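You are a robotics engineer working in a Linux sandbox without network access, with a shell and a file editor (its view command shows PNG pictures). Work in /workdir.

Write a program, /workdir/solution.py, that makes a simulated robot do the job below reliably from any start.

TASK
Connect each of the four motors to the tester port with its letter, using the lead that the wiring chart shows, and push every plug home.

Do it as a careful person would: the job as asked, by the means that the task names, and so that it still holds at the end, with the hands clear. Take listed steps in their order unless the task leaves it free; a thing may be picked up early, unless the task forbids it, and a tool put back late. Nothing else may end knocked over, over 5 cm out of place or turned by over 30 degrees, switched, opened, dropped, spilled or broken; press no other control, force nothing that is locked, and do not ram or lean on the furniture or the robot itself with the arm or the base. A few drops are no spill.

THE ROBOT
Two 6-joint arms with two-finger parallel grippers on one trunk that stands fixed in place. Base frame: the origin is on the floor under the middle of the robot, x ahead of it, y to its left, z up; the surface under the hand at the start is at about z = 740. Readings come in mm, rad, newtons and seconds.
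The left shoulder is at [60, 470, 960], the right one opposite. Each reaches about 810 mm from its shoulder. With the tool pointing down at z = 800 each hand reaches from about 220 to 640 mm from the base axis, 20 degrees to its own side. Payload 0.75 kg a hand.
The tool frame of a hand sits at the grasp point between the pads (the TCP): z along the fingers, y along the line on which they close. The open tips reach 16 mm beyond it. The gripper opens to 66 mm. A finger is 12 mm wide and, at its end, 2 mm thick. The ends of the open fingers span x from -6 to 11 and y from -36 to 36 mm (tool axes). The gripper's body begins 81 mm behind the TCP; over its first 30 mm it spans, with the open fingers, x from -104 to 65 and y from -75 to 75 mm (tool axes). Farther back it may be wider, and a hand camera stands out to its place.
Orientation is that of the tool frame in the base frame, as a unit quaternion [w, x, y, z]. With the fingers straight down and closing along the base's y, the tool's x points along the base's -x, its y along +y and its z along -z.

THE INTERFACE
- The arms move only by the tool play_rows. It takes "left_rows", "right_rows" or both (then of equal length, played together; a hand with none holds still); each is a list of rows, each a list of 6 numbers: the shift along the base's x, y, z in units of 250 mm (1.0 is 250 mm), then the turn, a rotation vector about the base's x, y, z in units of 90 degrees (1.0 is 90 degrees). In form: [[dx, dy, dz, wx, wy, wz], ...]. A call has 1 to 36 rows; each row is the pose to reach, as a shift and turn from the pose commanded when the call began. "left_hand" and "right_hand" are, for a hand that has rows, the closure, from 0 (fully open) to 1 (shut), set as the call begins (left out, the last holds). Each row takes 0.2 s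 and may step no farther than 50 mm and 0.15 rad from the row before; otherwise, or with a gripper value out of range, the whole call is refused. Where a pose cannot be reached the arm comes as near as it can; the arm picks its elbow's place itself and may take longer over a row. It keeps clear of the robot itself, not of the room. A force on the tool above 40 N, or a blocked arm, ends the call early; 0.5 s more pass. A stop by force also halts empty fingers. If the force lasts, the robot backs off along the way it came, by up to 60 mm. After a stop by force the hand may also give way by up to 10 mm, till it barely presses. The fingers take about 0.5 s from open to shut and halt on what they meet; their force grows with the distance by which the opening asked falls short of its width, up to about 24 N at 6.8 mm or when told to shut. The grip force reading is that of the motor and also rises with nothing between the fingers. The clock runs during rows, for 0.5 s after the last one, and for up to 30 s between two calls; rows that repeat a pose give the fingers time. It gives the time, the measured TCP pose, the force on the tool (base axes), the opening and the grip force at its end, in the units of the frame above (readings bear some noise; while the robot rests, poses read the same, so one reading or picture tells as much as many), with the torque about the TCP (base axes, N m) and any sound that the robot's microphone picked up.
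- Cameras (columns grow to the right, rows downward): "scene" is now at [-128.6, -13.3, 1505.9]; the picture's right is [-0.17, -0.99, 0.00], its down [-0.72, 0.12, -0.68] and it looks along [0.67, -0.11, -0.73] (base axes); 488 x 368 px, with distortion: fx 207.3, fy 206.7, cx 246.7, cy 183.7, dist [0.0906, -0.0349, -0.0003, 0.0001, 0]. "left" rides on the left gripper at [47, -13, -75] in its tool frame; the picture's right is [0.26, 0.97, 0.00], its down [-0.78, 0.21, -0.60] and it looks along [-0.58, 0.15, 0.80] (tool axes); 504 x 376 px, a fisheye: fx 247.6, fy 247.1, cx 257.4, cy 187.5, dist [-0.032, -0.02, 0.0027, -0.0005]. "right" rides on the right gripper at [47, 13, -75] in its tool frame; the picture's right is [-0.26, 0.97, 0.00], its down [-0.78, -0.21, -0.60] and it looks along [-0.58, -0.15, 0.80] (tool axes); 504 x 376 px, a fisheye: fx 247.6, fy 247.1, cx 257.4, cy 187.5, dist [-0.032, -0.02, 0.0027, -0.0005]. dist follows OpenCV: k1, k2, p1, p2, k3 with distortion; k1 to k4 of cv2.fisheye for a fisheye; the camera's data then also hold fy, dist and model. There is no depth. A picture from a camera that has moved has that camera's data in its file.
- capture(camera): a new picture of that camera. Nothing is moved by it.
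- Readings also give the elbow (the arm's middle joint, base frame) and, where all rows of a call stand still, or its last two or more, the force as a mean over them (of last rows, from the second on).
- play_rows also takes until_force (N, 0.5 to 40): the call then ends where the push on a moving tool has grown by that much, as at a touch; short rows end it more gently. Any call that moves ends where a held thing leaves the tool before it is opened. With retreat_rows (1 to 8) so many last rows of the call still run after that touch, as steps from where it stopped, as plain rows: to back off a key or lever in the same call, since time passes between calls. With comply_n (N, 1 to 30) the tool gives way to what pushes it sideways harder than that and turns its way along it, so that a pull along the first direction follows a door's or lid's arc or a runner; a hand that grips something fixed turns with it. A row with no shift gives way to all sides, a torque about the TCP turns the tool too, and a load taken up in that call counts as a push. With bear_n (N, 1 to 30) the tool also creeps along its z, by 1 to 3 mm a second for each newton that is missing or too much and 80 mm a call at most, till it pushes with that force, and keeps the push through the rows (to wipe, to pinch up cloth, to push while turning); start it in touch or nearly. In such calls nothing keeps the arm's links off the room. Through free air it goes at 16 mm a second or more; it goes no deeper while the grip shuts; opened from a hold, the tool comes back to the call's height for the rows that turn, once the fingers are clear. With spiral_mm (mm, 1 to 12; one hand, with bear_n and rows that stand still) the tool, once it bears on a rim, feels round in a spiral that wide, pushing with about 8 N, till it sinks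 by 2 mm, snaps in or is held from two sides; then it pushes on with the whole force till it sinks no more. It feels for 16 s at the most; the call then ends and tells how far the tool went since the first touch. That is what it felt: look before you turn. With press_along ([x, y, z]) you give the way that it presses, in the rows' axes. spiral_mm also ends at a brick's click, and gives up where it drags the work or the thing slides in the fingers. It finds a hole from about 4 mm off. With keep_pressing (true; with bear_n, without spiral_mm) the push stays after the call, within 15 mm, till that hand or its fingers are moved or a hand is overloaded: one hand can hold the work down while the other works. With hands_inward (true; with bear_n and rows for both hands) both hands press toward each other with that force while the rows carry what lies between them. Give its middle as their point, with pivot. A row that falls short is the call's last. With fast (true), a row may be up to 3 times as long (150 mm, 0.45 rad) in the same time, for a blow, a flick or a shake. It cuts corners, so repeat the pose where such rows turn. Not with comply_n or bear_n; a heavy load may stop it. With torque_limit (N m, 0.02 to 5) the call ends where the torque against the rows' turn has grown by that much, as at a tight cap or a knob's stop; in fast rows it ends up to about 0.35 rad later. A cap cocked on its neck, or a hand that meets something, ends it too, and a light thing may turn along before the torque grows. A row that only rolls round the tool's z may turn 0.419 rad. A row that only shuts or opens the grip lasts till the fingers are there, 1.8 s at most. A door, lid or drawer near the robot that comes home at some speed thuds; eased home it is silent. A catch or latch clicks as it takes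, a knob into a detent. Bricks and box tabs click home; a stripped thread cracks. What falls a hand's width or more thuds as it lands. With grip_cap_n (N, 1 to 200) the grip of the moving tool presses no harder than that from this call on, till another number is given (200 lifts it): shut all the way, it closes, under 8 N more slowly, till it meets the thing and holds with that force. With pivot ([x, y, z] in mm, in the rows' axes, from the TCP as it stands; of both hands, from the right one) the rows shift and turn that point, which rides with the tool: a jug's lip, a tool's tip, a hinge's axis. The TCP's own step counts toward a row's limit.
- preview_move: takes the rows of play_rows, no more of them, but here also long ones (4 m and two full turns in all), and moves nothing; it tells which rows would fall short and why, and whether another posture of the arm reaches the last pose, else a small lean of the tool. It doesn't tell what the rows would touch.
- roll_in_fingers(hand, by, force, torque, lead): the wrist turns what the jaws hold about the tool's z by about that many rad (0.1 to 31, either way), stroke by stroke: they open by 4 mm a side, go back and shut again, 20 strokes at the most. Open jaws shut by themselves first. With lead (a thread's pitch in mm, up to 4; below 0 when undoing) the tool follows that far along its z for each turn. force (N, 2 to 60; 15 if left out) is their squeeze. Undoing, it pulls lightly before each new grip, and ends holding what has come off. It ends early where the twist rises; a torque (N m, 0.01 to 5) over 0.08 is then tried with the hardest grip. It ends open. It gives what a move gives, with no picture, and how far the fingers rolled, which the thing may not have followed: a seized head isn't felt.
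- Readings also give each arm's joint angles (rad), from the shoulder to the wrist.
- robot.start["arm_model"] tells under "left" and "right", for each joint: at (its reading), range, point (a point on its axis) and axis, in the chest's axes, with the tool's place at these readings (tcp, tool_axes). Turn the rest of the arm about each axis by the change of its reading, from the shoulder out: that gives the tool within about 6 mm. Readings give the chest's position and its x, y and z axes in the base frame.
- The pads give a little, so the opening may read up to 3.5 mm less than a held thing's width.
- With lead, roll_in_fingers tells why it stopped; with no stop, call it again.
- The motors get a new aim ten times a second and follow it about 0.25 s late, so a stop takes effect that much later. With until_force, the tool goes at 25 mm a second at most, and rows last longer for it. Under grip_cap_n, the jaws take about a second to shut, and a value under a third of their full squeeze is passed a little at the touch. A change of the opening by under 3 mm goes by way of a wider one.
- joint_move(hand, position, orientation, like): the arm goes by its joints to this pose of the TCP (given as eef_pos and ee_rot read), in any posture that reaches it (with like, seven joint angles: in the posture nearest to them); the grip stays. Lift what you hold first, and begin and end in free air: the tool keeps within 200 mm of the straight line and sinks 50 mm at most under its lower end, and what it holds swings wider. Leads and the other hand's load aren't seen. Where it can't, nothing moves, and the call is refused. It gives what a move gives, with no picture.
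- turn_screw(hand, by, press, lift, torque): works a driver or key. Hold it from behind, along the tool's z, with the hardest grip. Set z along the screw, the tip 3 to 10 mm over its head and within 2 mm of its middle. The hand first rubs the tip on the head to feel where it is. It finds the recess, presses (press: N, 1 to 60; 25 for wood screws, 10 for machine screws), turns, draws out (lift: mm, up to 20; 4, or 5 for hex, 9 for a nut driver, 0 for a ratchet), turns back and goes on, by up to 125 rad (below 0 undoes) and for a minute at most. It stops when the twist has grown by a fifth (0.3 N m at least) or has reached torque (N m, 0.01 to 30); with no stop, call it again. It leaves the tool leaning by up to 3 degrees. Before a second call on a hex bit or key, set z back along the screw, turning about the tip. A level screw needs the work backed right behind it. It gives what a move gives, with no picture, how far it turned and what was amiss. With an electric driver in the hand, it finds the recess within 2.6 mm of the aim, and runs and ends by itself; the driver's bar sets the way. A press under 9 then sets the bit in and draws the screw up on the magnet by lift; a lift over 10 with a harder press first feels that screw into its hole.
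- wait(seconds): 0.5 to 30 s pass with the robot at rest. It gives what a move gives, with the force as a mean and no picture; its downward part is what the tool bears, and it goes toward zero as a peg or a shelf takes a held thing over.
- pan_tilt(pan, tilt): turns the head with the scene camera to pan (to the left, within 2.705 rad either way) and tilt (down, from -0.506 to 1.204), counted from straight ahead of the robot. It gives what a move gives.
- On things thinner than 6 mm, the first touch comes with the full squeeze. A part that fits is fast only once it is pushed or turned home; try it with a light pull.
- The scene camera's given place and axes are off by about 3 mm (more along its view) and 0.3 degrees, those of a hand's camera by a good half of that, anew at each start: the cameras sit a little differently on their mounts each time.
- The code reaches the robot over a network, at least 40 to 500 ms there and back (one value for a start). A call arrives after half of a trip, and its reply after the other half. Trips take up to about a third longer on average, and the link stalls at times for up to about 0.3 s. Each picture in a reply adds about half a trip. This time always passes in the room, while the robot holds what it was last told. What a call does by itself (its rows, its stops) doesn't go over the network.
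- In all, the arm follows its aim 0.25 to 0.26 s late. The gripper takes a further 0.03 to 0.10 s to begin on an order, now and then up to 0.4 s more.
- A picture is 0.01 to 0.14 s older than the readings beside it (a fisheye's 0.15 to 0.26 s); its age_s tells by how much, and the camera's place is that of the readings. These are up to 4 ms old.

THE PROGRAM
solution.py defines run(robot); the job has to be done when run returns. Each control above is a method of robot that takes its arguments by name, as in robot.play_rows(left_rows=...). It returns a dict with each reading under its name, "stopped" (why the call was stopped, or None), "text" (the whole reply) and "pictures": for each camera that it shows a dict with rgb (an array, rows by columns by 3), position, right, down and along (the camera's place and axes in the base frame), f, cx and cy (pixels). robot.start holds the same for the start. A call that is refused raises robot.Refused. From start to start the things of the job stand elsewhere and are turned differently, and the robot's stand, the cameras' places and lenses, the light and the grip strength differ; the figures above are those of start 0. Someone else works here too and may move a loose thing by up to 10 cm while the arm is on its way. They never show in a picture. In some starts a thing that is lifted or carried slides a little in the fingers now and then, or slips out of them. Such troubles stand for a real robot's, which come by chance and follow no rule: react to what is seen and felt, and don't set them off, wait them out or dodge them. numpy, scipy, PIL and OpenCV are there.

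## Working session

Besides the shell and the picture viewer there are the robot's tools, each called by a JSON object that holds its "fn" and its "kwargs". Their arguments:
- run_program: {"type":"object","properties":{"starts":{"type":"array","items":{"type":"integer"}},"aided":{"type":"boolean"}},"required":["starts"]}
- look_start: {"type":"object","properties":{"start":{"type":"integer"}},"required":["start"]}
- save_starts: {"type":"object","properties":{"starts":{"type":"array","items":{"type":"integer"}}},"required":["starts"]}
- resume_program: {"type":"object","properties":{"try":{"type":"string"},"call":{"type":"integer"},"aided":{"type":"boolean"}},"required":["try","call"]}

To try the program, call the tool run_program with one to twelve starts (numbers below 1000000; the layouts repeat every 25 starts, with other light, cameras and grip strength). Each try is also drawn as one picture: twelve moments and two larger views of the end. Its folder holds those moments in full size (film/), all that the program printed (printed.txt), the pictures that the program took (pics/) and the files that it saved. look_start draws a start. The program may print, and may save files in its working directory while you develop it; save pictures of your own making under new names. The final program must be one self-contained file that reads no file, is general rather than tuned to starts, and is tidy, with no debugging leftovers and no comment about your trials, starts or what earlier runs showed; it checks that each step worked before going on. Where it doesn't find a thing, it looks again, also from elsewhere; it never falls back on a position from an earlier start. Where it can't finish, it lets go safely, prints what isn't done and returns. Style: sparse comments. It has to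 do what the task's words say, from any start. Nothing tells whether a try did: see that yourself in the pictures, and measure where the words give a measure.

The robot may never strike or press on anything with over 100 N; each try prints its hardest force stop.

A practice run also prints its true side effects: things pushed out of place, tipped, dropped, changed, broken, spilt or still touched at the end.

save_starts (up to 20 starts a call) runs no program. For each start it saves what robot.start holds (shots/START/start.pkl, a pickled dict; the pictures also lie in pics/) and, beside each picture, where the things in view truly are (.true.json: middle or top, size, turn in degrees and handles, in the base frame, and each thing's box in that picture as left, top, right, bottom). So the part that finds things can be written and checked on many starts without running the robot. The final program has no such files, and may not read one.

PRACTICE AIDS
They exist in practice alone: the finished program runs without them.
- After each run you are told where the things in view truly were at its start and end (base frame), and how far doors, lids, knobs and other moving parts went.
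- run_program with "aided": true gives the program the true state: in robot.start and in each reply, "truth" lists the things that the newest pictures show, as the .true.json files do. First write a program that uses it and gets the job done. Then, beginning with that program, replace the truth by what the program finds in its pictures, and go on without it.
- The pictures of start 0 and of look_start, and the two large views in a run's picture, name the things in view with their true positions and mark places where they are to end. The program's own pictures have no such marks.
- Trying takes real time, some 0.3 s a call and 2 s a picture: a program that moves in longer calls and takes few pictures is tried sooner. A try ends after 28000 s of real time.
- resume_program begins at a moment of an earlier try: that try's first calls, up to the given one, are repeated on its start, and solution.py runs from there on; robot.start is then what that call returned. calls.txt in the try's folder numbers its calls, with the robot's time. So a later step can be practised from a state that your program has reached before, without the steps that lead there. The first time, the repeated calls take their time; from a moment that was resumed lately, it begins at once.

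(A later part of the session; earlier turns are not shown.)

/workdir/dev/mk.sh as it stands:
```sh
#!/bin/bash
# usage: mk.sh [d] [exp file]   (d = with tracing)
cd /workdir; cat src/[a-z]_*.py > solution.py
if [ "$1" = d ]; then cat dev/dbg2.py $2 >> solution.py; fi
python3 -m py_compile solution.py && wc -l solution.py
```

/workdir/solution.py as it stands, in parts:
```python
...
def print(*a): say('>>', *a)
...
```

```bash
cd /workdir && cat src/a_geom.py src/c_rig.py
```

```text
"""Connects each motor to the tester port with its letter, by the lead that the chart shows."""
from collections import namedtuple
from contextlib import suppress
from itertools import combinations, islice, permutations, product

import cv2
import numpy as np
from scipy.spatial import cKDTree
from scipy.spatial.transform import Rotation

X, Y, Z = np.eye(3)
DEG = np.pi / 180
TABLE = 740.0


class Mishap(Exception):
    """A step did not go as planned."""


class Shortfall(Mishap):
    """An arm could not follow its rows to the end."""


def first(pair):
    return pair[0]


def unit(v):
    return np.asarray(v, float) / (np.linalg.norm(v) + 1e-12)


def norm(v):
    return float(np.linalg.norm(v))


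def skew(v):
    return np.array([[0, -v[2], v[1]], [v[2], 0, -v[0]], [-v[1], v[0], 0]])


def rot(vector):
    return cv2.Rodrigues(np.asarray(vector, float))[0]


def rotvec(R):
    return Rotation.from_matrix(R).as_rotvec()


def squared_up(R):
    u, _, vt = np.linalg.svd(R)
    return u @ vt


def angle_about(axis, a, b):
    return np.arctan2(axis @ skew(a) @ b, a @ b - (a @ axis) * (b @ axis))


def corners(low, high):
    return np.array([[x, y, z] for x in (low[0], high[0]) for y in (low[1], high[1])
                     for z in (low[2], high[2])], float)


def lattice(low, high, step):
    axes = [np.linspace(a, b, int(np.ceil((b - a) / step)) + 1) for a, b in zip(low, high)]
    return np.array(list(product(*axes)))


class Pose:
    def __init__(self, p, R=np.eye(3)):
        self.p, self.R = np.array(p, float), np.array(R, float)

    def __matmul__(self, other):
        return Pose(self.p + self.R @ other.p, self.R @ other.R)

    def __call__(self, points):
        return np.asarray(points, float) @ self.R.T + self.p

    def inv(self):
        return Pose(-self.p @ self.R, self.R.T)

    def shifted(self, d):
        return Pose(self.p + d, self.R)

    def nudged(self, twist):
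        return Pose(self.p + twist[:3], rot(twist[3:]) @ self.R)

    def minus(self, other):
        return np.r_[self.p - other.p, rotvec(self.R @ other.R.T)]


def robust_fit(residuals, start, covariance, scale=2.0):
    """Fits parameters with a zero-mean prior to outlier-ridden rows of residuals."""
    white = np.linalg.inv(np.linalg.cholesky(covariance))
    step = 1e-3 * np.sqrt(np.diag(covariance))
    x = np.array(start, float)
    for _ in range(6):
        r = residuals(x)
        size = np.linalg.norm(r, axis=1, keepdims=True)
        weight = 1 / np.sqrt(1 + (size / max(scale, 1.5 * np.median(size))) ** 2)
        J = np.array([((residuals(x + d) - r) * weight).ravel() for d in np.diag(step)]).T / step
        information = J.T @ J + white.T @ white
        change = np.linalg.solve(information, J.T @ (r * weight).ravel() + white.T @ white @ x)
        x -= change
        if change @ information @ change < 0.01:
            break
    return x, np.linalg.inv(information)


# The test rig, measured from the middle of the row of ports at bench level.
PORT_Y, PORT_Z = (57.0, 19.0, -19.0, -57.0), 35.0
MOTOR_Y, SOCKET_X, SOCKET_Z = (210.2, 128.0, -128.0, -210.2), -27.3, 37.9
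LABEL_X, FLAG_Z = -21.4, 90.0
LETTERS = 'XYZE'
Site = namedtuple('Site', 'kind index')
SITES = [Site(kind, i) for kind in ('motor', 'port') for i in range(4)]
GLYPHS = {
    'X': [(25, -50), (0, -10), (-25, -50), (-47, -50), (-13, 3), (-44, 50), (-22, 50), (0, 15),
          (22, 50), (44, 50), (14, 3), (47, -50)],
    'Y': [(10, -9), (10, -50), (-10, -50), (-10, -9), (-46, 50), (-24, 50), (0, 8), (24, 50), (46, 50)],
    'Z': [(40, -50), (-40, -50), (-40, -35), (14, 34), (-35, 34), (-35, 50), (37, 50), (37, 35),
          (-17, -34), (40, -34)],
    'E': [(-39, -50), (-39, 50), (40, 50), (40, 34), (-18, 34), (-18, 9), (36, 9), (36, -8),
          (-18, -8), (-18, -34), (43, -34), (43, -50)]}
TEXELS = 8


def rectangle(width, height):
    return np.array([(-width, -height), (width, -height), (width, height), (-width, height)]) / 2


def pattern(ground, *outlines):
    """A texture, 40 mm square, whose shade flips inside each of the nested outlines."""
    side = 40 * TEXELS + 1
    image = np.full((4 * side, 4 * side), 255 * ground, np.uint8)
    for i, outline in enumerate(outlines):
        cv2.fillPoly(image, [np.int32((outline + 20) * TEXELS * 4 + 2)], 255 * ((ground + i + 1) % 2))
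    return cv2.resize(image, (side, side), interpolation=cv2.INTER_AREA).astype(np.float32) / 255


def glyph(letter, width, height):
    return np.array(GLYPHS[letter]) * [width / 100, height / 100]


def distinctness(scores):
    second, best = np.sort(scores)[-2:]
    return min(best - second, best - 0.6)


def assign(scores):
    """A different letter for each row of scores, or none if another reading fits nearly as well."""
    scores = np.maximum(scores, 0.6)
    (second, _), (best, order) = sorted((scores[range(4), order].sum(), order) for order in permutations(range(4)))[-2:]
    return [LETTERS[i] for i in order] if best - second > 0.14 else []


class Mark:
    """A flat light-and-dark pattern on the rig."""

    def __init__(self, kind, index, pose, size, texture):
        self.kind, self.index, self.pose, self.size, self.texture = kind, index, pose, size, texture

    def expect(self, view):
        """Where and how the mark should appear: box corners, picture and mask."""
        eye = self.pose.inv() @ view.pose
        if eye.p[2] < 0.2 * norm(eye.p) or -eye.p @ eye.R[:, 2] < 0.5 * norm(eye.p):
            return None
        uv = view.project(self.pose(np.c_[rectangle(*self.size), np.zeros(4)]))
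        low = np.maximum(uv.min(0).astype(int) - 3, 0)
        high = np.minimum(uv.max(0).astype(int) + 5, view.size)
        if min(high - low) < 10:
            return None
        box = np.s_[low[1]:high[1], low[0]:high[0]]
        d = view.rays[box] @ eye.R.T
        slope = (d[..., :2] / np.maximum(-d[..., 2:], 1e-3)).astype(np.float32)
        place = (eye.p[:2] + slope * eye.p[2]).astype(np.float32)
        fine = (cv2.resize(place, None, fx=4, fy=4) + 20) * TEXELS
        image = cv2.remap(self.texture, fine, None, cv2.INTER_LINEAR, borderMode=cv2.BORDER_REPLICATE)
        image = cv2.GaussianBlur(cv2.resize(image, place.shape[1::-1], interpolation=cv2.INTER_AREA), (0, 0), 1)
        mask = (np.abs(place) < np.array(self.size) / 2).all(2)
        if self.kind == 'foot label':
            mask &= place[..., 1] - 6 * slope[..., 1] < 12
        whole = mask.sum()
        mask &= view.clear[box] & ~view.leads()[box]
        if mask.sum() < max(40, min(0.5 * whole, 600)) or image[mask].std() < 0.15:
            return None
        return low, high, image, mask

    def scores(self, view, reach):
        expected = self.expect(view)
        if expected is None:
            return None
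        low, high, image, mask = expected
        return correlate(cut(view.grey, low - reach, high + reach), image, mask)

    def spot(self, view, reach, least):
        """The mark's middle in the picture and its uncertainty, or None."""
        scores = self.scores(view, reach)
        best = None if scores is None else summit(scores, least)
        return best and (view.project(self.pose.p) + best[0], 0.15 + 4 * (1 - best[1]))


class Rig:
    LEVEL = np.array([-Y, X, Z]).T
    UPRIGHT = np.array([-Y, Z, -X]).T

    def __init__(self, pose):
        self.pose = pose
        self.letters, self.evidence = {}, {site: np.zeros(4) for site in SITES}
        hole = rectangle(13.8, 6.8)
        port, socket = pattern(0, rectangle(23, 17), hole), pattern(1, hole)
        self.marks = []
        for i in range(4):
            self.add('port', i, (0, PORT_Y[i], PORT_Z), self.LEVEL, (30, 24), port)
            self.add('socket', i, (SOCKET_X, MOTOR_Y[i], SOCKET_Z), self.UPRIGHT, (20.5, 14.5), socket)
        self.mat = pose([(x, y, 0) for x in range(-300, -45, 8) for y in range(-330, 290, 8)])

    def add(self, kind, index, place, axes, size, texture):
        self.marks.append(Mark(kind, index, self.pose @ Pose(place, axes), size, texture))

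    def lettering(self, site, letter):
        """The marks that this letter would make at a port or a motor."""
        kind, i = site
        if kind == 'port':
            specs = [('port letter', (-25.4, PORT_Y[i], PORT_Z), self.LEVEL, (28, 24), 0, (19.6, 20))]
        else:
            specs = [('head label', (LABEL_X, MOTOR_Y[i], 57), self.UPRIGHT, (18.5, 17), 1, (13.5, 14.2)),
                     ('foot label', (LABEL_X, MOTOR_Y[i], 16), self.UPRIGHT, (23, 18), 1, (14.5, 15.2))]
        return [Mark(name, i, self.pose @ Pose(place, axes), size, pattern(ground, glyph(letter, *type_size)))
                for name, place, axes, size, ground, type_size in specs]

    def read(self, view):
        """Reads the letters in view; returns whether all are known."""
        for site in SITES:
            for marks in zip(*(self.lettering(site, letter) for letter in LETTERS)):
                maps = [mark.scores(view, 2) for mark in marks]
                if all(m is not None for m in maps):
                    self.evidence[site] = max(self.evidence[site], np.max(maps, (1, 2)), key=distinctness)
        for sites in (SITES[:4], SITES[4:]):
            if sites[0] not in self.letters:
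                for site, letter in zip(sites, assign([self.evidence[site] for site in sites])):
                    self.name(site, letter)
        return len(self.letters) == len(SITES)

    def name(self, site, letter):
        self.letters[site] = letter
        self.marks += self.lettering(site, letter)

    def site(self, kind, letter):
        return next(site for site in SITES if site.kind == kind and self.letters[site] == letter)

    def mouth(self, site):
        """A socket's mouth, with the axes of a plug in it: along, across, and its top."""
        kind, i = site
        if kind == 'port':
            return self.pose @ Pose((0, PORT_Y[i], PORT_Z), np.array([-Z, -Y, -X]).T)
        return self.pose @ Pose((SOCKET_X, MOTOR_Y[i], SOCKET_Z))

    def search(self, view, reach, rolls):
        """Matches all marks together, for a camera whose pose is only roughly known."""
        start, best = view.pose, (0, [])
        for roll in rolls:
            view.pose = start @ Pose((0, 0, 0), rot(Z * roll * DEG))
            maps = [(m, np.maximum(s, 0) ** 3) for m in self.marks if (s := m.scores(view, reach)) is not None]
            if not maps:
                continue
            total = cv2.GaussianBlur(sum(cv2.dilate(s, np.ones((5, 5))) for _, s in maps), (0, 0), 1)
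            if total.max() > best[0]:
                low = np.array(cv2.minMaxLoc(total)[3]) - 4
                peaks = [(m, cv2.minMaxLoc(cut(s, low, low + 9))) for m, s in maps]
                best = total.max(), [(m, view.project(m.pose.p) + low + peak[3] - reach, 1.5)
                                     for m, peak in peaks if peak[1] > 0.65 ** 3]
        view.pose = start
        return best[1]

    def sightings(self, view, reach, least):
        return [(m, *seen) for m in self.marks if (seen := m.spot(view, reach, least))]


def find_rig(view):
    """The rig's pose from the orange flags on its motors, or None."""
    pitch = 3.0
    xs, ys = np.arange(380, 700, pitch), np.arange(-520, 520, pitch)
    grid = np.dstack([*np.meshgrid(xs, ys), np.full((len(ys), len(xs)), TABLE + FLAG_Z)])
    orange = cv2.GaussianBlur(view.sample(view.share('orange'), view.project(grid)), (0, 0), 6 / pitch)
    peaks = (orange == cv2.dilate(orange, np.ones((11, 11)))) & (orange > 0.12)
    flags, best = grid[peaks][np.argsort(-orange[peaks])[:10], :2], (np.inf, None)
    for four in combinations(sorted(flags, key=lambda flag: -flag[1]), 4):
        middle = np.mean(four, 0)
        along = unit(np.array(MOTOR_Y) @ (four - middle))
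        miss = np.abs(four - middle - np.outer(MOTOR_Y, along)).max()
        if miss < min(12, best[0]):
            best = miss, Pose((*middle, TABLE), rot(Z * np.arctan2(-along[0], along[1])))
    return best[1]


def read_chart(view, rig):
    """For each coloured bar of the chart in view, how well each letter fits the motor's box at its left end."""
    board = rig.pose @ Pose((172, 0, 133), rot(Y * 30 * DEG) @ Rig.UPRIGHT)
    across, up = np.meshgrid(np.arange(-380, 200), np.arange(200, -200, -1))
    uv = view.project(board(np.dstack([across, up, 0 * up])))
    clear = view.sample(view.clear, uv) > 0.99
    bars = {}
    for colour in LEADS:
        mask = np.uint8((view.sample(view.share(colour), uv) > 0.5) & clear)
        mask = cv2.morphologyEx(mask, cv2.MORPH_OPEN, np.ones((5, 9)))
        count, labels, stats, _ = cv2.connectedComponentsWithStats(mask)
        long = [i for i in range(1, count) if stats[i, 2] > 36 and 6 < stats[i, 4] / stats[i, 2] < 22]
        if long:
            rows, columns = np.nonzero(labels == min(long, key=lambda i: stats[i, 0]))
            slope = np.polyfit(columns, rows, 1)
            left = np.percentile(columns, 1)
            bars[colour] = np.array([left, np.polyval(slope, left)]), slope[0]
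    if len(bars) < 3:
        return {}
    ends = np.array(sorted((end for end, _ in bars.values()), key=lambda end: end[1]))
    row = min(np.diff(ends, axis=0), key=norm) / 63
    along = unit([1, np.median([slope for _, slope in bars.values()])]) * norm(row)
    grey, scores = view.sample(view.grey, uv), {}
    letters = [cv2.GaussianBlur(pattern(0, glyph(letter, 16.5, 18.5)), (0, 0), 1.3 * TEXELS)
               [::-TEXELS, ::TEXELS][6:-6, 8:-8] for letter in LETTERS]
    for colour, (end, _) in bars.items():
        warp = np.c_[along, row, end - 39 * along - 28 * row]
        box = cv2.warpAffine(grey, warp, (41, 41), flags=cv2.WARP_INVERSE_MAP | cv2.INTER_LINEAR)
        scores[colour] = np.array([correlate(box, letter, letter > -1).max() for letter in letters])
    return scores
```

```bash
cd /workdir && dev/mk.sh && cp solution.py /tmp/final_063.py && grep -n "#" solution.py | cut -c1-160; echo; grep -n -i "open(\|pickle\|truth\|import \|debug\|trial\|start [0-9]" solution.py | cut -c1-140; awk 'length>120' solution.py | wc -l; python3 -m pyflakes solution.py 2>&1 | head; sed -n 1,60p src/b_view.py
```

```text
1789 solution.py
108:# Hue, its spread (degrees) and saturation, with the bench mat taken as grey.
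253:# The test rig, measured from the middle of the row of ports at bench level.
472:# A plug's axes: x toward its nose, y across its width, z through its thickness.
619:# Sections through a finger: place along the tool's z, extent in x, extent outward from the pad.
698:    # Unknowns that pictures of the rig reveal: joint offsets, base shift, camera shift and turn.
1079:        # Wide patches of colour, such as circuit boards, and what lies behind them are no leads.
1136:# A hand that comes from the far side of a lead's motor is apt to get the cable wound round it.
1138:# A cable that is lifted through the loop of a finished lead is apt to pull that out of its socket.
1409:# A hand that pushes gives way toward the robot's middle, so it aims off the mouth: outward and to the plug's top.
1411:# Each try at a socket: the gap before the push, a further offset from that aim, and the width of the spiral.
1414:# Places of the left hand in the rig's axes, with its yaw and pitch; the right hand mirrors them.

2:from collections import namedtuple
3:from contextlib import suppress
4:from itertools import combinations, islice, permutations, product
6:import cv2
7:import numpy as np
8:from scipy.spatial import cKDTree
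9:from scipy.spatial.transform import Rotation
545:    def trial(place, heading, slack):
551:        _, place, heading = max((trial(grid[i, j], h * DEG, 9) for h in range(0, 360, 15)), key=first)
552:        score, place, heading = max((trial(place, heading + h * DEG, 4) for h in range(-12, 13, 4)), key=first)
0
python3.13: No module named pyflakes
# Hue, its spread (degrees) and saturation, with the bench mat taken as grey.
COLOURS = {'red': (2, 13, 0.58), 'yellow': (49, 16, 0.6), 'green': (119, 28, 0.36), 'blue': (221, 28, 0.42),
           'orange': (23, 10, 0.65)}
LEADS = ('red', 'yellow', 'green', 'blue')
CHROMA = np.array([[1, -0.5, -0.5], [0, 0.866, -0.866]], np.float32)


class View:
    """A picture, its lens and the best estimate of the camera's pose."""
    ray_tables = {}

    def __init__(self, picture):
        self.rgb = np.asarray(picture['rgb'], np.float32)
        self.grey = self.rgb.mean(2)
        self.size = np.array(self.grey.shape[::-1])
        self.f = np.array([picture['f'], picture.get('fy', picture['f'])])
        self.c = np.array([picture['cx'], picture['cy']])
        self.k = np.array(picture['dist'], float)
        self.fisheye = picture['model'] == 'fisheye'
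        axes = np.array([picture['right'], picture['down'], picture['along']], float)
        self.read = self.pose = Pose(picture['position'], squared_up(axes.T))
        lens = (*self.f, *self.c, *self.k)
        if lens not in self.ray_tables:
            self.ray_tables[lens] = self.unproject(np.dstack(np.meshgrid(*map(np.arange, self.size))))
        self.rays = self.ray_tables[lens]
        self.open = self.clear = self.rays[..., 2] > (0.56 if self.fisheye else 0)
        self.white = np.full(3, 170, np.float32)
        self.maps = {}

    def pixels(self, P):
        k = self.k
        if self.fisheye:
            r = np.maximum(np.hypot(P[..., 0], P[..., 1]), 1e-9)
            t = np.arctan2(r, P[..., 2])
            gain = t / r * np.polyval([*k[::-1], 1], np.minimum(t, 1.4) ** 2)
            return P[..., :2] * gain[..., None] * self.f + self.c
        m = P[..., :2] / np.maximum(P[..., 2:], 1e-6)
        r2 = np.minimum((m * m).sum(-1, keepdims=True), 2.5)
        tangential = 2 * m * (m @ k[3:1:-1])[..., None] + r2 * k[3:1:-1]
        return (m * np.polyval([k[4], k[1], k[0], 1], r2) + tangential) * self.f + self.c

    def unproject(self, uv):
        m = (uv - self.c) / self.f
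        for _ in range(20):
            t = np.linalg.norm(m, axis=-1, keepdims=True) + 1e-9
            t_ray = t if self.fisheye else np.arctan(t)
            ray = np.concatenate([m / t * np.sin(t_ray), np.cos(t_ray)], -1)
            m = m + 0.8 * (uv - self.pixels(ray)) / self.f
        return ray

    def project(self, points, pose=None):
        pose = pose or self.pose
        return self.pixels((np.asarray(points, float) - pose.p) @ pose.R)

    def on_level(self, uv, z):
        d = self.pose.R @ self.unproject(np.asarray(uv, float))
        return self.pose.p + d * (z - self.pose.p[2]) / min(d[2], -1e-3)

    def sample(self, image, uv):
        maps = np.asarray(uv, np.float32)
```

{"fn": "run_program", "kwargs": {"starts": [20,21,22,23,24,153,156,158,159,161,163,164]}}

```text
start 20: the program ran to its end; ended at 870 s after 458 calls; force stops 0; side effects: none; picture: runs/063_start20/film.png
truly, at the start (base frame, mm): blue motor lead middle [312.0, -71.0, 743.0]; blue motor plug middle [259.0, 114.0, 746.0], turned 16.0 degrees; blue motor plug middle [364.0, -256.0, 746.0], turned -164.0 degrees; red motor lead middle [306.0, 41.0, 744.0]; red motor plug middle [282.0, 232.0, 746.0], turned 8.0 degrees; red motor plug middle [315.0, -150.0, 746.0], turned 177.0 degrees; yellow motor lead middle [495.0, -30.0, 743.0]; yellow motor plug middle [491.0, 162.0, 746.0], turned 1.0 degrees; yellow motor plug middle [499.0, -222.0, 746.0], turned -177.0 degrees; green motor lead middle [461.0, 60.0, 743.0]; green motor plug middle [420.0, 248.0, 746.0], turned 13.0 degrees; green motor plug middle [494.0, -129.0, 750.0], turned -172.0 degrees; towel tray middle [440.0, 505.0, 752.0], turned -90.0 degrees; control board middle [455.0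, -385.0, 750.0], turned -93.0 degrees; fan bridge middle [305.0, -420.0, 750.0], turned -87.0 degrees
truly, at the end (base frame, mm): blue motor lead middle [474.0, -74.0, 795.0]; blue motor plug middle [540.0, 21.0, 784.0], turned 92.0 degrees; blue motor plug middle [505.0, -170.0, 779.0], turned -90.0 degrees; red motor lead middle [461.0, 130.0, 778.0]; red motor plug middle [505.0, 168.0, 779.0], turned -90.0 degrees; red motor plug middle [540.0, 98.0, 784.0], turned 88.0 degrees; yellow motor lead middle [465.0, -44.0, 777.0]; yellow motor plug middle [540.0, -17.0, 784.0], turned 90.0 degrees; yellow motor plug middle [505.0, -88.0, 779.0], turned -88.0 degrees; green motor lead middle [485.0, 157.0, 779.0]; green motor plug middle [505.0, 250.0, 779.0], turned -90.0 degrees; green motor plug middle [540.0, 59.0, 784.0], turned 88.0 degrees; control board middle [455.0, -385.0, 750.0], turned -93.0 degrees; fan bridge middle [305.0, -420.0, 750.0], turned -87.0 degrees; towel tray middle [440.0, 505.0, 752.0], turned -90.0 degrees; wiring chart middle [771.0, -28.0, 873.0], turned -89.0 degrees
chart: red lead for X, yellow lead for E, green lead for Y, blue lead for Z
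red lead: the plug has shifted too far in the fingers
red lead: the fingers closed to 0.0 mm
red lead: the left hand fell short of its goal
motor Y: green lead
motor X: red lead
motor E: yellow lead
motor Z: blue lead
port X: red lead
port Y: green lead
port Z: blue lead
port E: yellow lead

start 21: the program ran to its end; ended at 748 s after 372 calls; force stops 0; side effects: none; picture: runs/063_start21/film.png
truly, at the start (base frame, mm): blue motor lead middle [287.0, 56.0, 743.0]; blue motor plug middle [281.0, 248.0, 746.0], turned 2.0 degrees; blue motor plug middle [291.0, -136.0, 746.0], turned -179.0 degrees; red motor lead middle [436.0, 43.0, 743.0]; red motor plug middle [391.0, 229.0, 746.0], turned 7.0 degrees; red motor plug middle [489.0, -142.0, 746.0], turned -166.0 degrees; yellow motor lead middle [430.0, -69.0, 745.0]; yellow motor plug middle [375.0, 114.0, 746.0], turned 23.0 degrees; yellow motor plug middle [465.0, -257.0, 746.0], turned -169.0 degrees; green motor lead middle [396.0, -24.0, 744.0]; green motor plug middle [484.0, 146.0, 746.0], turned -30.0 degrees; green motor plug middle [332.0, -204.0, 746.0], turned 166.0 degrees; control board middle [455.0, -435.0, 750.0], turned -93.0 degrees; towel tray middle [440.0, 455.0, 752.0], turned -90.0 degrees; fan bridge middle [305.0, -470.0, 750.0], turned -87.0 degrees
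truly, at the end (base frame, mm): blue motor lead middle [472.0, -123.0, 795.0]; blue motor plug middle [539.0, -29.0, 784.0], turned 92.0 degrees; blue motor plug middle [505.0, -220.0, 779.0], turned -90.0 degrees; red motor lead middle [457.0, 81.0, 779.0]; red motor plug middle [505.0, 118.0, 779.0], turned -90.0 degrees; red motor plug middle [540.0, 47.0, 784.0], turned 91.0 degrees; yellow motor lead middle [466.0, -101.0, 780.0]; yellow motor plug middle [540.0, -67.0, 784.0], turned 90.0 degrees; yellow motor plug middle [505.0, -138.0, 779.0], turned -88.0 degrees; green motor lead middle [484.0, 107.0, 778.0]; green motor plug middle [505.0, 200.0, 779.0], turned -90.0 degrees; green motor plug middle [540.0, 9.0, 784.0], turned 89.0 degrees; control board middle [455.0, -435.0, 750.0], turned -93.0 degrees; towel tray middle [440.0, 455.0, 752.0], turned -90.0 degrees; fan bridge middle [305.0, -470.0, 750.0], turned -87.0 degrees
chart: red lead for X, yellow lead for E, green lead for Y, blue lead for Z
motor Y: green lead
motor X: red lead
motor E: yellow lead
motor Z: blue lead
port X: red lead
port Y: green lead
port Z: blue lead
port E: yellow lead

start 22: the program ran to its end; ended at 696 s after 381 calls; force stops 0; side effects: none; picture: runs/063_start22/film.png
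truly, at the start (base frame, mm): blue motor lead middle [265.0, -96.0, 743.0]; blue motor plug middle [246.0, 95.0, 746.0], turned 6.0 degrees; blue motor plug middle [284.0, -287.0, 746.0], turned -174.0 degrees; red motor lead middle [344.0, 16.0, 743.0]; red motor plug middle [358.0, 208.0, 746.0], turned -4.0 degrees; red motor plug middle [330.0, -175.0, 746.0], turned 176.0 degrees; yellow motor lead middle [368.0, -94.0, 743.0]; yellow motor plug middle [371.0, 98.0, 746.0], turned -1.0 degrees; yellow motor plug middle [366.0, -286.0, 746.0], turned 179.0 degrees; green motor lead middle [449.0, -77.0, 743.0]; green motor plug middle [449.0, 115.0, 746.0], turned 0.0 degrees; green motor plug middle [449.0, -269.0, 746.0], turned -180.0 degrees; wiring chart middle [717.0, -132.0, 873.0], turned -89.0 degrees; control board middle [455.0, -435.0, 750.0], turned -93.0 degrees; fan bridge middle [305.0, -470.0, 750.0], turned -87.0 degrees
truly, at the end (base frame, mm): blue motor lead middle [472.0, -123.0, 797.0]; blue motor plug middle [539.0, -29.0, 784.0], turned 90.0 degrees; blue motor plug middle [505.0, -220.0, 780.0], turned -90.0 degrees; red motor lead middle [458.0, 82.0, 780.0]; red motor plug middle [505.0, 118.0, 779.0], turned -90.0 degrees; red motor plug middle [540.0, 47.0, 784.0], turned 91.0 degrees; yellow motor lead middle [463.0, -101.0, 781.0]; yellow motor plug middle [539.0, -67.0, 784.0], turned 91.0 degrees; yellow motor plug middle [505.0, -138.0, 779.0], turned -90.0 degrees; green motor lead middle [485.0, 106.0, 778.0]; green motor plug middle [505.0, 200.0, 779.0], turned -90.0 degrees; green motor plug middle [540.0, 9.0, 784.0], turned 91.0 degrees; control board middle [455.0, -435.0, 750.0], turned -93.0 degrees; towel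 tray middle [440.0, 455.0, 752.0], turned -90.0 degrees; fan bridge middle [305.0, -470.0, 750.0], turned -87.0 degrees; wiring chart middle [717.0, -132.0, 873.0], turned -89.0 degrees
chart: red lead for X, yellow lead for E, green lead for Y, blue lead for Z
motor Y: green lead
motor X: red lead
motor E: yellow lead
motor Z: blue lead
port X: red lead
port Y: green lead
port Z: blue lead
port E: yellow lead

start 23: the program ran to its end; ended at 897 s after 439 calls; force stops 0; side effects: none; picture: runs/063_start23/film.png
truly, at the start (base frame, mm): blue motor lead middle [293.0, 32.0, 743.0]; blue motor plug middle [290.0, 225.0, 746.0], turned 1.0 degrees; blue motor plug middle [295.0, -159.0, 746.0], turned -179.0 degrees; red motor lead middle [406.0, -93.0, 743.0]; red motor plug middle [367.0, 95.0, 746.0], turned 13.0 degrees; red motor plug middle [439.0, -281.0, 746.0], turned -171.0 degrees; yellow motor lead middle [389.0, -45.0, 744.0]; yellow motor plug middle [387.0, 147.0, 746.0], turned 0.0 degrees; yellow motor plug middle [392.0, -236.0, 746.0], turned -177.0 degrees; green motor lead middle [451.0, 2.0, 743.0]; green motor plug middle [438.0, 193.0, 746.0], turned 4.0 degrees; green motor plug middle [463.0, -190.0, 746.0], turned -176.0 degrees; control board middle [455.0, -435.0, 750.0], turned -93.0 degrees; fan bridge middle [305.0, -470.0, 750.0], turned -87.0 degrees; wiring chart middle [727.0, 24.0, 873.0], turned -97.0 degrees; towel tray middle [440.0, 455.0, 752.0], turned -90.0 degrees
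truly, at the end (base frame, mm): blue motor lead middle [485.0, -126.0, 780.0]; blue motor plug middle [540.0, -29.0, 784.0], turned 89.0 degrees; blue motor plug middle [505.0, -220.0, 779.0], turned -90.0 degrees; red motor lead middle [456.0, 79.0, 778.0]; red motor plug middle [505.0, 118.0, 779.0], turned -90.0 degrees; red motor plug middle [540.0, 47.0, 784.0], turned 92.0 degrees; yellow motor lead middle [470.0, -91.0, 778.0]; yellow motor plug middle [540.0, -67.0, 784.0], turned 89.0 degrees; yellow motor plug middle [505.0, -138.0, 779.0], turned -90.0 degrees; green motor lead middle [485.0, 107.0, 778.0]; green motor plug middle [505.0, 200.0, 779.0], turned -90.0 degrees; green motor plug middle [540.0, 9.0, 784.0], turned 91.0 degrees; control board middle [455.0, -435.0, 750.0], turned -93.0 degrees; fan bridge middle [305.0, -470.0, 750.0], turned -87.0 degrees; towel tray middle [440.0, 455.0, 752.0], turned -90.0 degrees; wiring chart middle [727.0, 24.0, 873.0], turned -97.0 degrees
chart: red lead for X, yellow lead for E, green lead for Y, blue lead for Z
motor Y: green lead
motor X: red lead
motor E: yellow lead
motor Z: blue lead
port X: red lead
port Y: green lead
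port Z: blue lead
port E: yellow lead

start 24: the program ran to its end; ended at 740 s after 402 calls; force stops 0; side effects: none; picture: runs/063_start24/film.png
truly, at the start (base frame, mm): blue motor lead middle [272.0, -39.0, 743.0]; blue motor plug middle [236.0, 150.0, 746.0], turned 11.0 degrees; blue motor plug middle [306.0, -228.0, 746.0], turned -169.0 degrees; red motor lead middle [312.0, 57.0, 743.0]; red motor plug middle [282.0, 247.0, 746.0], turned 9.0 degrees; red motor plug middle [343.0, -132.0, 746.0], turned -171.0 degrees; yellow motor lead middle [381.0, -53.0, 743.0]; yellow motor plug middle [393.0, 138.0, 746.0], turned -4.0 degrees; yellow motor plug middle [368.0, -245.0, 746.0], turned 176.0 degrees; green motor lead middle [488.0, 72.0, 743.0]; green motor plug middle [498.0, 263.0, 746.0], turned -3.0 degrees; green motor plug middle [478.0, -120.0, 746.0], turned 177.0 degrees; towel tray middle [440.0, 505.0, 752.0], turned -90.0 degrees; wiring chart middle [718.0, -20.0, 873.0], turned -91.0 degrees
truly, at the end (base frame, mm): blue motor lead middle [476.0, -73.0, 797.0]; blue motor plug middle [540.0, 21.0, 784.0], turned 87.0 degrees; blue motor plug middle [505.0, -170.0, 779.0], turned -90.0 degrees; red motor lead middle [458.0, 134.0, 780.0]; red motor plug middle [505.0, 168.0, 779.0], turned -91.0 degrees; red motor plug middle [539.0, 97.0, 784.0], turned 89.0 degrees; yellow motor lead middle [462.0, -50.0, 779.0]; yellow motor plug middle [539.0, -17.0, 784.0], turned 91.0 degrees; yellow motor plug middle [505.0, -88.0, 779.0], turned -89.0 degrees; green motor lead middle [484.0, 157.0, 779.0]; green motor plug middle [505.0, 250.0, 779.0], turned -90.0 degrees; green motor plug middle [540.0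, 59.0, 784.0], turned 90.0 degrees; control board middle [455.0, -385.0, 750.0], turned -93.0 degrees; fan bridge middle [305.0, -420.0, 750.0], turned -87.0 degrees; towel tray middle [440.0, 505.0, 752.0], turned -90.0 degrees; wiring chart middle [718.0, -20.0, 873.0], turned -91.0 degrees
chart: red lead for X, yellow lead for E, green lead for Y, blue lead for Z
motor Y: green lead
motor X: red lead
motor E: yellow lead
motor Z: blue lead
port X: red lead
port Y: green lead
port Z: blue lead
port E: yellow lead

start 153: the program ran to its end; ended at 756 s after 377 calls; force stops 0; side effects: none; picture: runs/063_start153/film.png
truly, at the start (base frame, mm): blue motor lead middle [279.0, -135.0, 743.0]; blue motor plug middle [297.0, 57.0, 746.0], turned -2.0 degrees; blue motor plug middle [246.0, -323.0, 746.0], turned 169.0 degrees; red motor lead middle [462.0, -47.0, 743.0]; red motor plug middle [448.0, 145.0, 746.0], turned 4.0 degrees; red motor plug middle [464.0, -238.0, 746.0], turned 178.0 degrees; yellow motor lead middle [347.0, -7.0, 743.0]; yellow motor plug middle [303.0, 180.0, 746.0], turned 13.0 degrees; yellow motor plug middle [390.0, -194.0, 746.0], turned -167.0 degrees; green motor lead middle [460.0, 28.0, 744.0]; green motor plug middle [488.0, 218.0, 746.0], turned -4.0 degrees; green motor plug middle [429.0, -161.0, 746.0], turned 174.0 degrees; control board middle [455.0, -435.0, 750.0], turned -93.0 degrees; fan bridge middle [305.0, -470.0, 750.0], turned -87.0 degrees; wiring chart middle [744.0, -74.0, 873.0], turned -80.0 degrees
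truly, at the end (base frame, mm): blue motor lead middle [473.0, -123.0, 797.0]; blue motor plug middle [540.0, -29.0, 784.0], turned 91.0 degrees; blue motor plug middle [505.0, -220.0, 779.0], turned -90.0 degrees; red motor lead middle [460.0, 81.0, 779.0]; red motor plug middle [505.0, 118.0, 779.0], turned -90.0 degrees; red motor plug middle [540.0, 47.0, 784.0], turned 90.0 degrees; yellow motor lead middle [466.0, -100.0, 780.0]; yellow motor plug middle [540.0, -67.0, 784.0], turned 90.0 degrees; yellow motor plug middle [505.0, -138.0, 779.0], turned -88.0 degrees; green motor lead middle [479.0, 107.0, 789.0]; green motor plug middle [505.0, 200.0, 779.0], turned -90.0 degrees; green motor plug middle [540.0, 9.0, 784.0], turned 91.0 degrees; control board middle [455.0, -435.0, 750.0], turned -93.0 degrees; towel tray middle [440.0, 455.0, 752.0], turned -90.0 degrees; fan bridge middle [305.0, -470.0, 750.0], turned -87.0 degrees; wiring chart middle [744.0, -74.0, 873.0], turned -80.0 degrees
chart: red lead for X, yellow lead for E, green lead for Y, blue lead for Z
motor Y: green lead
motor X: red lead
motor E: yellow lead
motor Z: blue lead
port X: red lead
port Y: green lead
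port Z: blue lead
port E: yellow lead

start 156: the program ran to its end; ended at 868 s after 435 calls; force stops 0; side effects: none; picture: runs/063_start156/film.png
truly, at the start (base frame, mm): blue motor lead middle [318.0, -53.0, 743.0]; blue motor plug middle [313.0, 139.0, 746.0], turned 2.0 degrees; blue motor plug middle [323.0, -245.0, 746.0], turned -178.0 degrees; red motor lead middle [471.0, -111.0, 743.0]; red motor plug middle [470.0, 81.0, 746.0], turned 1.0 degrees; red motor plug middle [472.0, -303.0, 746.0], turned -180.0 degrees; yellow motor lead middle [449.0, -56.0, 743.0]; yellow motor plug middle [458.0, 136.0, 746.0], turned -6.0 degrees; yellow motor plug middle [441.0, -247.0, 746.0], turned 177.0 degrees; green motor lead middle [490.0, -27.0, 743.0]; green motor plug middle [496.0, 165.0, 746.0], turned -2.0 degrees; green motor plug middle [484.0, -219.0, 746.0], turned 176.0 degrees; control board middle [455.0, -435.0, 750.0], turned -93.0 degrees; wiring chart middle [719.0, -26.0, 873.0], turned -81.0 degrees; fan bridge middle [305.0, -470.0, 750.0], turned -87.0 degrees
truly, at the end (base frame, mm): blue motor lead middle [473.0, -124.0, 796.0]; blue motor plug middle [540.0, -29.0, 784.0], turned 91.0 degrees; blue motor plug middle [505.0, -220.0, 779.0], turned -89.0 degrees; red motor lead middle [460.0, 81.0, 778.0]; red motor plug middle [505.0, 118.0, 779.0], turned -90.0 degrees; red motor plug middle [540.0, 47.0, 784.0], turned 91.0 degrees; yellow motor lead middle [463.0, -99.0, 778.0]; yellow motor plug middle [540.0, -67.0, 784.0], turned 91.0 degrees; yellow motor plug middle [505.0, -138.0, 779.0], turned -88.0 degrees; green motor lead middle [480.0, 112.0, 790.0]; green motor plug middle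 [505.0, 200.0, 779.0], turned -90.0 degrees; green motor plug middle [540.0, 9.0, 784.0], turned 90.0 degrees; control board middle [455.0, -435.0, 750.0], turned -93.0 degrees; fan bridge middle [305.0, -470.0, 750.0], turned -87.0 degrees; towel tray middle [440.0, 455.0, 752.0], turned -90.0 degrees; wiring chart middle [719.0, -26.0, 873.0], turned -81.0 degrees
chart: red lead for X, yellow lead for E, green lead for Y, blue lead for Z
motor Y: green lead
motor X: red lead
motor E: yellow lead
motor Z: blue lead
port X: red lead
port Y: green lead
port Z: blue lead
port E: yellow lead

start 158: the program ran to its end; ended at 760 s after 395 calls; force stops 0; side effects: none; picture: runs/063_start158/film.png
truly, at the start (base frame, mm): blue motor lead middle [281.0, -62.0, 743.0]; blue motor plug middle [244.0, 126.0, 746.0], turned 11.0 degrees; blue motor plug middle [318.0, -250.0, 746.0], turned -169.0 degrees; red motor lead middle [325.0, 81.0, 743.0]; red motor plug middle [296.0, 271.0, 746.0], turned 9.0 degrees; red motor plug middle [354.0, -108.0, 746.0], turned -171.0 degrees; yellow motor lead middle [456.0, -18.0, 743.0]; yellow motor plug middle [409.0, 168.0, 746.0], turned 15.0 degrees; yellow motor plug middle [506.0, -203.0, 746.0], turned -162.0 degrees; green motor lead middle [470.0, 58.0, 743.0]; green motor plug middle [452.0, 249.0, 746.0], turned 6.0 degrees; green motor plug middle [492.0, -133.0, 746.0], turned -171.0 degrees; control board middle [455.0, -385.0, 750.0], turned -93.0 degrees; fan bridge middle [305.0, -420.0, 750.0], turned -87.0 degrees; wiring chart middle [701.0, -59.0, 873.0], turned -87.0 degrees
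truly, at the end (base frame, mm): blue motor lead middle [474.0, -73.0, 797.0]; blue motor plug middle [540.0, 21.0, 784.0], turned 87.0 degrees; blue motor plug middle [505.0, -170.0, 779.0], turned -89.0 degrees; red motor lead middle [456.0, 134.0, 780.0]; red motor plug middle [505.0, 168.0, 779.0], turned -90.0 degrees; red motor plug middle [539.0, 97.0, 784.0], turned 90.0 degrees; yellow motor lead middle [466.0, -50.0, 781.0]; yellow motor plug middle [540.0, -17.0, 784.0], turned 90.0 degrees; yellow motor plug middle [505.0, -88.0, 779.0], turned -89.0 degrees; green motor lead middle [482.0, 157.0, 778.0]; green motor plug middle [505.0, 250.0, 779.0], turned -90.0 degrees; green motor plug middle [540.0, 59.0, 784.0], turned 90.0 degrees; control board middle [455.0, -385.0, 750.0], turned -93.0 degrees; fan bridge middle [305.0, -420.0, 750.0], turned -87.0 degrees; towel tray middle [440.0, 505.0, 752.0], turned -90.0 degrees; wiring chart middle [701.0, -59.0, 873.0], turned -87.0 degrees
chart: red lead for X, yellow lead for E, green lead for Y, blue lead for Z
motor Y: green lead
motor X: red lead
motor E: yellow lead
motor Z: blue lead
port X: red lead
port Y: green lead
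port Z: blue lead
port E: yellow lead

start 159: the program ran to its end; ended at 936 s after 499 calls; force stops 0; side effects: none; picture: runs/063_start159/film.png
truly, at the start (base frame, mm): blue motor lead middle [295.0, -180.0, 743.0]; blue motor plug middle [275.0, 11.0, 746.0], turned 6.0 degrees; blue motor plug middle [314.0, -371.0, 746.0], turned -174.0 degrees; red motor lead middle [389.0, 26.0, 744.0]; red motor plug middle [321.0, 205.0, 746.0], turned 14.0 degrees; red motor plug middle [484.0, -139.0, 750.0], turned -145.0 degrees; yellow motor lead middle [481.0, -169.0, 743.0]; yellow motor plug middle [486.0, 23.0, 746.0], turned -2.0 degrees; yellow motor plug middle [475.0, -360.0, 746.0], turned 179.0 degrees; green motor lead middle [462.0, -93.0, 743.0]; green motor plug middle [435.0, 96.0, 746.0], turned 7.0 degrees; green motor plug middle [513.0, -277.0, 746.0], turned -156.0 degrees; towel tray middle [440.0, 355.0, 752.0], turned -90.0 degrees; control board middle [455.0, -535.0, 750.0], turned -93.0 degrees; wiring chart middle [733.0, -132.0, 873.0], turned -84.0 degrees; fan bridge middle [305.0, -570.0, 750.0], turned -87.0 degrees
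truly, at the end (base frame, mm): blue motor lead middle [474.0, -223.0, 795.0]; blue motor plug middle [540.0, -129.0, 784.0], turned 89.0 degrees; blue motor plug middle [505.0, -319.0, 779.0], turned -90.0 degrees; red motor lead middle [454.0, -15.0, 782.0]; red motor plug middle [505.0, 18.0, 779.0], turned -91.0 degrees; red motor plug middle [540.0, -53.0, 784.0], turned 89.0 degrees; yellow motor lead middle [462.0, -199.0, 779.0]; yellow motor plug middle [540.0, -167.0, 784.0], turned 90.0 degrees; yellow motor plug middle [505.0, -238.0, 779.0], turned -88.0 degrees; green motor lead middle [464.0, 6.0, 794.0]; green motor plug middle [505.0, 100.0, 779.0], turned -90.0 degrees; green motor plug middle [539.0, -91.0, 784.0], turned 90.0 degrees; towel tray middle [440.0, 355.0, 752.0], turned -90.0 degrees; control board middle [455.0, -535.0, 750.0], turned -93.0 degrees; fan bridge middle [305.0, -570.0, 750.0], turned -87.0 degrees; wiring chart middle [733.0, -132.0, 873.0], turned -84.0 degrees
chart: red lead for X, yellow lead for E, green lead for Y, blue lead for Z
yellow lead: it cannot be taken as it lies
motor Y: green lead
motor X: red lead
motor E: yellow lead
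motor Z: blue lead
port X: red lead
port Y: green lead
port Z: blue lead
port E: yellow lead

start 161: the program ran to its end; ended at 810 s after 373 calls; force stops 0; side effects: none; picture: runs/063_start161/film.png
truly, at the start (base frame, mm): blue motor lead middle [311.0, 38.0, 743.0]; blue motor plug middle [282.0, 227.0, 746.0], turned 1.0 degrees; blue motor plug middle [352.0, -149.0, 746.0], turned -170.0 degrees; red motor lead middle [269.0, 18.0, 744.0]; red motor plug middle [338.0, 191.0, 746.0], turned -34.0 degrees; red motor plug middle [283.0, -164.0, 746.0], turned -157.0 degrees; yellow motor lead middle [454.0, 52.0, 743.0]; yellow motor plug middle [473.0, 242.0, 746.0], turned -2.0 degrees; yellow motor plug middle [436.0, -139.0, 746.0], turned 175.0 degrees; green motor lead middle [442.0, 114.0, 744.0]; green motor plug middle [401.0, 301.0, 746.0], turned 6.0 degrees; green motor plug middle [487.0, -72.0, 746.0], turned -171.0 degrees; control board middle [455.0, -335.0, 750.0], turned -93.0 degrees; fan bridge middle [305.0, -370.0, 750.0], turned -87.0 degrees; wiring chart middle [703.0, 81.0, 873.0], turned -95.0 degrees; towel tray middle [440.0, 555.0, 752.0], turned -90.0 degrees
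truly, at the end (base frame, mm): blue motor lead middle [476.0, -23.0, 803.0]; blue motor plug middle [540.0, 71.0, 784.0], turned 90.0 degrees; blue motor plug middle [505.0, -120.0, 779.0], turned -90.0 degrees; red motor lead middle [459.0, 183.0, 781.0]; red motor plug middle [505.0, 218.0, 779.0], turned -91.0 degrees; red motor plug middle [540.0, 147.0, 784.0], turned 90.0 degrees; yellow motor lead middle [466.0, -7.0, 794.0]; yellow motor plug middle [540.0, 33.0, 784.0], turned 89.0 degrees; yellow motor plug middle [505.0, -38.0, 779.0], turned -88.0 degrees; green motor lead middle [484.0, 207.0, 777.0]; green motor plug middle [505.0, 300.0, 779.0], turned -90.0 degrees; green motor plug middle [540.0, 109.0, 784.0], turned 88.0 degrees; control board middle [455.0, -335.0, 750.0], turned -93.0 degrees; fan bridge middle [305.0, -370.0, 750.0], turned -87.0 degrees; towel tray middle [440.0, 555.0, 752.0], turned -90.0 degrees; wiring chart middle [703.0, 81.0, 873.0], turned -95.0 degrees
chart: red lead for X, yellow lead for E, green lead for Y, blue lead for Z
motor Y: green lead
motor X: red lead
motor E: yellow lead
motor Z: blue lead
port X: red lead
port Y: green lead
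port Z: blue lead
port E: yellow lead

start 163: the program ran to its end; ended at 812 s after 399 calls; force stops 1, the hardest at 40 N; side effects: none; picture: runs/063_start163/film.png
truly, at the start (base frame, mm): blue motor lead middle [292.0, -198.0, 744.0]; blue motor plug middle [306.0, -7.0, 746.0], turned -3.0 degrees; blue motor plug middle [270.0, -388.0, 746.0], turned 173.0 degrees; red motor lead middle [285.0, -157.0, 743.0]; red motor plug middle [259.0, 29.0, 746.0], turned -6.0 degrees; red motor plug middle [336.0, -340.0, 746.0], turned -170.0 degrees; yellow motor lead middle [399.0, -169.0, 744.0]; yellow motor plug middle [422.0, 21.0, 746.0], turned -11.0 degrees; yellow motor plug middle [384.0, -361.0, 746.0], turned 175.0 degrees; green motor lead middle [394.0, -81.0, 743.0]; green motor plug middle [357.0, 103.0, 746.0], turned -3.0 degrees; green motor plug middle [470.0, -256.0, 746.0], turned -157.0 degrees; fan bridge middle [305.0, -570.0, 750.0], turned -87.0 degrees; control board middle [455.0, -535.0, 750.0], turned -93.0 degrees
truly, at the end (base frame, mm): blue motor lead middle [472.0, -223.0, 795.0]; blue motor plug middle [540.0, -129.0, 784.0], turned 88.0 degrees; blue motor plug middle [505.0, -320.0, 779.0], turned -90.0 degrees; red motor lead middle [488.0, -10.0, 822.0]; red motor plug middle [505.0, 18.0, 779.0], turned -90.0 degrees; red motor plug middle [540.0, -53.0, 784.0], turned 89.0 degrees; yellow motor lead middle [462.0, -200.0, 780.0]; yellow motor plug middle [540.0, -167.0, 784.0], turned 88.0 degrees; yellow motor plug middle [505.0, -238.0, 779.0], turned -90.0 degrees; green motor lead middle [485.0, 7.0, 778.0]; green motor plug middle [505.0, 100.0, 779.0], turned -90.0 degrees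; green motor plug middle [540.0, -91.0, 784.0], turned 91.0 degrees; towel tray middle [440.0, 355.0, 752.0], turned -90.0 degrees; control board middle [455.0, -535.0, 750.0], turned -93.0 degrees; fan bridge middle [305.0, -570.0, 750.0], turned -87.0 degrees; wiring chart middle [707.0, -98.0, 873.0], turned -87.0 degrees
chart: red lead for X, yellow lead for E, green lead for Y, blue lead for Z
red lead: the plug has shifted too far in the fingers
motor Y: green lead
motor X: red lead
motor E: yellow lead
motor Z: blue lead
port X: red lead
port Y: green lead
port Z: blue lead
port E: yellow lead

start 164: the program ran to its end; ended at 787 s after 386 calls; force stops 0; side effects: none; picture: runs/063_start164/film.png
truly, at the start (base frame, mm): blue motor lead middle [331.0, -83.0, 743.0]; blue motor plug middle [319.0, 109.0, 746.0], turned 4.0 degrees; blue motor plug middle [343.0, -274.0, 746.0], turned -176.0 degrees; red motor lead middle [461.0, -89.0, 743.0]; red motor plug middle [464.0, 103.0, 746.0], turned -2.0 degrees; red motor plug middle [461.0, -280.0, 746.0], turned -180.0 degrees; yellow motor lead middle [395.0, -160.0, 743.0]; yellow motor plug middle [376.0, 31.0, 746.0], turned 6.0 degrees; yellow motor plug middle [414.0, -351.0, 746.0], turned -174.0 degrees; green motor lead middle [483.0, -2.0, 744.0]; green motor plug middle [507.0, 188.0, 746.0], turned -6.0 degrees; green motor plug middle [439.0, -188.0, 746.0], turned 161.0 degrees; control board middle [455.0, -485.0, 750.0], turned -93.0 degrees; fan bridge middle [305.0, -520.0, 750.0], turned -87.0 degrees; wiring chart middle [703.0, -30.0, 873.0], turned -94.0 degrees; towel tray middle [440.0, 405.0, 752.0], turned -90.0 degrees
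truly, at the end (base frame, mm): blue motor lead middle [473.0, -173.0, 795.0]; blue motor plug middle [540.0, -79.0, 784.0], turned 92.0 degrees; blue motor plug middle [505.0, -270.0, 779.0], turned -90.0 degrees; red motor lead middle [464.0, 33.0, 778.0]; red motor plug middle [505.0, 68.0, 779.0], turned -90.0 degrees; red motor plug middle [539.0, -3.0, 785.0], turned 91.0 degrees; yellow motor lead middle [462.0, -150.0, 780.0]; yellow motor plug middle [540.0, -117.0, 784.0], turned 91.0 degrees; yellow motor plug middle [505.0, -188.0, 779.0], turned -90.0 degrees; green motor lead middle [478.0, 57.0, 789.0]; green motor plug middle [505.0, 150.0, 779.0], turned -90.0 degrees; green motor plug middle [540.0, -41.0, 784.0], turned 90.0 degrees; towel tray middle [440.0, 405.0, 752.0], turned -90.0 degrees; control board middle [455.0, -485.0, 750.0], turned -93.0 degrees; fan bridge middle [305.0, -520.0, 750.0], turned -87.0 degrees; wiring chart middle [703.0, -30.0, 873.0], turned -94.0 degrees
chart: red lead for X, yellow lead for E, green lead for Y, blue lead for Z
motor Y: green lead
motor X: red lead
motor E: yellow lead
motor Z: blue lead
port X: red lead
port Y: green lead
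port Z: blue lead
port E: yellow lead
```

```bash
cd /workdir && cmp solution.py /tmp/final_063.py && cmp solution.py runs/063_start20/solution.py && echo same; head -c 600 runs/063_start163/calls.txt; echo; for s in 20 21 22 23 24 153 156 158 159 161 163 164; do grep -i -H "40 N\|left the tool\|thud\|pop\|blocked" runs/063_start$s/calls.txt | cut -c1-220; done
python3 - <<'E'
import cv2,glob,numpy as np
ims=[]
for s in (20,21,22,23,24,163):
    f=sorted(glob.glob(f'/workdir/runs/063_start{s}/film/*.png'))[-1]
    im=cv2.imread(f); h,w=im.shape[:2]
    c=im[int(h*.2):int(h*.68),int(w*.25):int(w*.75)]
    c=cv2.resize(c,(640,460),interpolation=cv2.INTER_CUBIC); cv2.putText(c,str(s),(5,25),0,.8,(0,255,255),2); ims.append(c)
print(h,w)
cv2.imwrite('/tmp/ends.png',np.vstack([np.hstack(ims[:3]),np.hstack(ims[3:])]))
E
```

```text
same
1 1.1 s joint_move
2 5.4 s play_rows
3 6.2 s joint_move
4 11.2 s play_rows
5 12.5 s pan_tilt
6 12.6 s capture
7 18.1 s play_rows
8 18.2 s capture
9 20.5 s play_rows
10 20.6 s capture
11 23.6 s play_rows
12 23.7 s capture
13 28.3 s play_rows
14 34.0 s play_rows
15 34.1 s capture
16 36.3 s play_rows
17 36.4 s capture
18 39.7 s play_rows
19 39.8 s capture
20 45.0 s play_rows
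21 48.9 s play_rows
22 49.0 s capture
23 53.0 s play_rows
24 53.1 s capture
25 53.4 s capture
26 53.8 s preview_move
27 56.6 s play_rows
28 56.7 s capture
29 59.8 s play_rows
30 63.0 s preview_move
31 68.8 s play_rows
32 70.7
400 640
```

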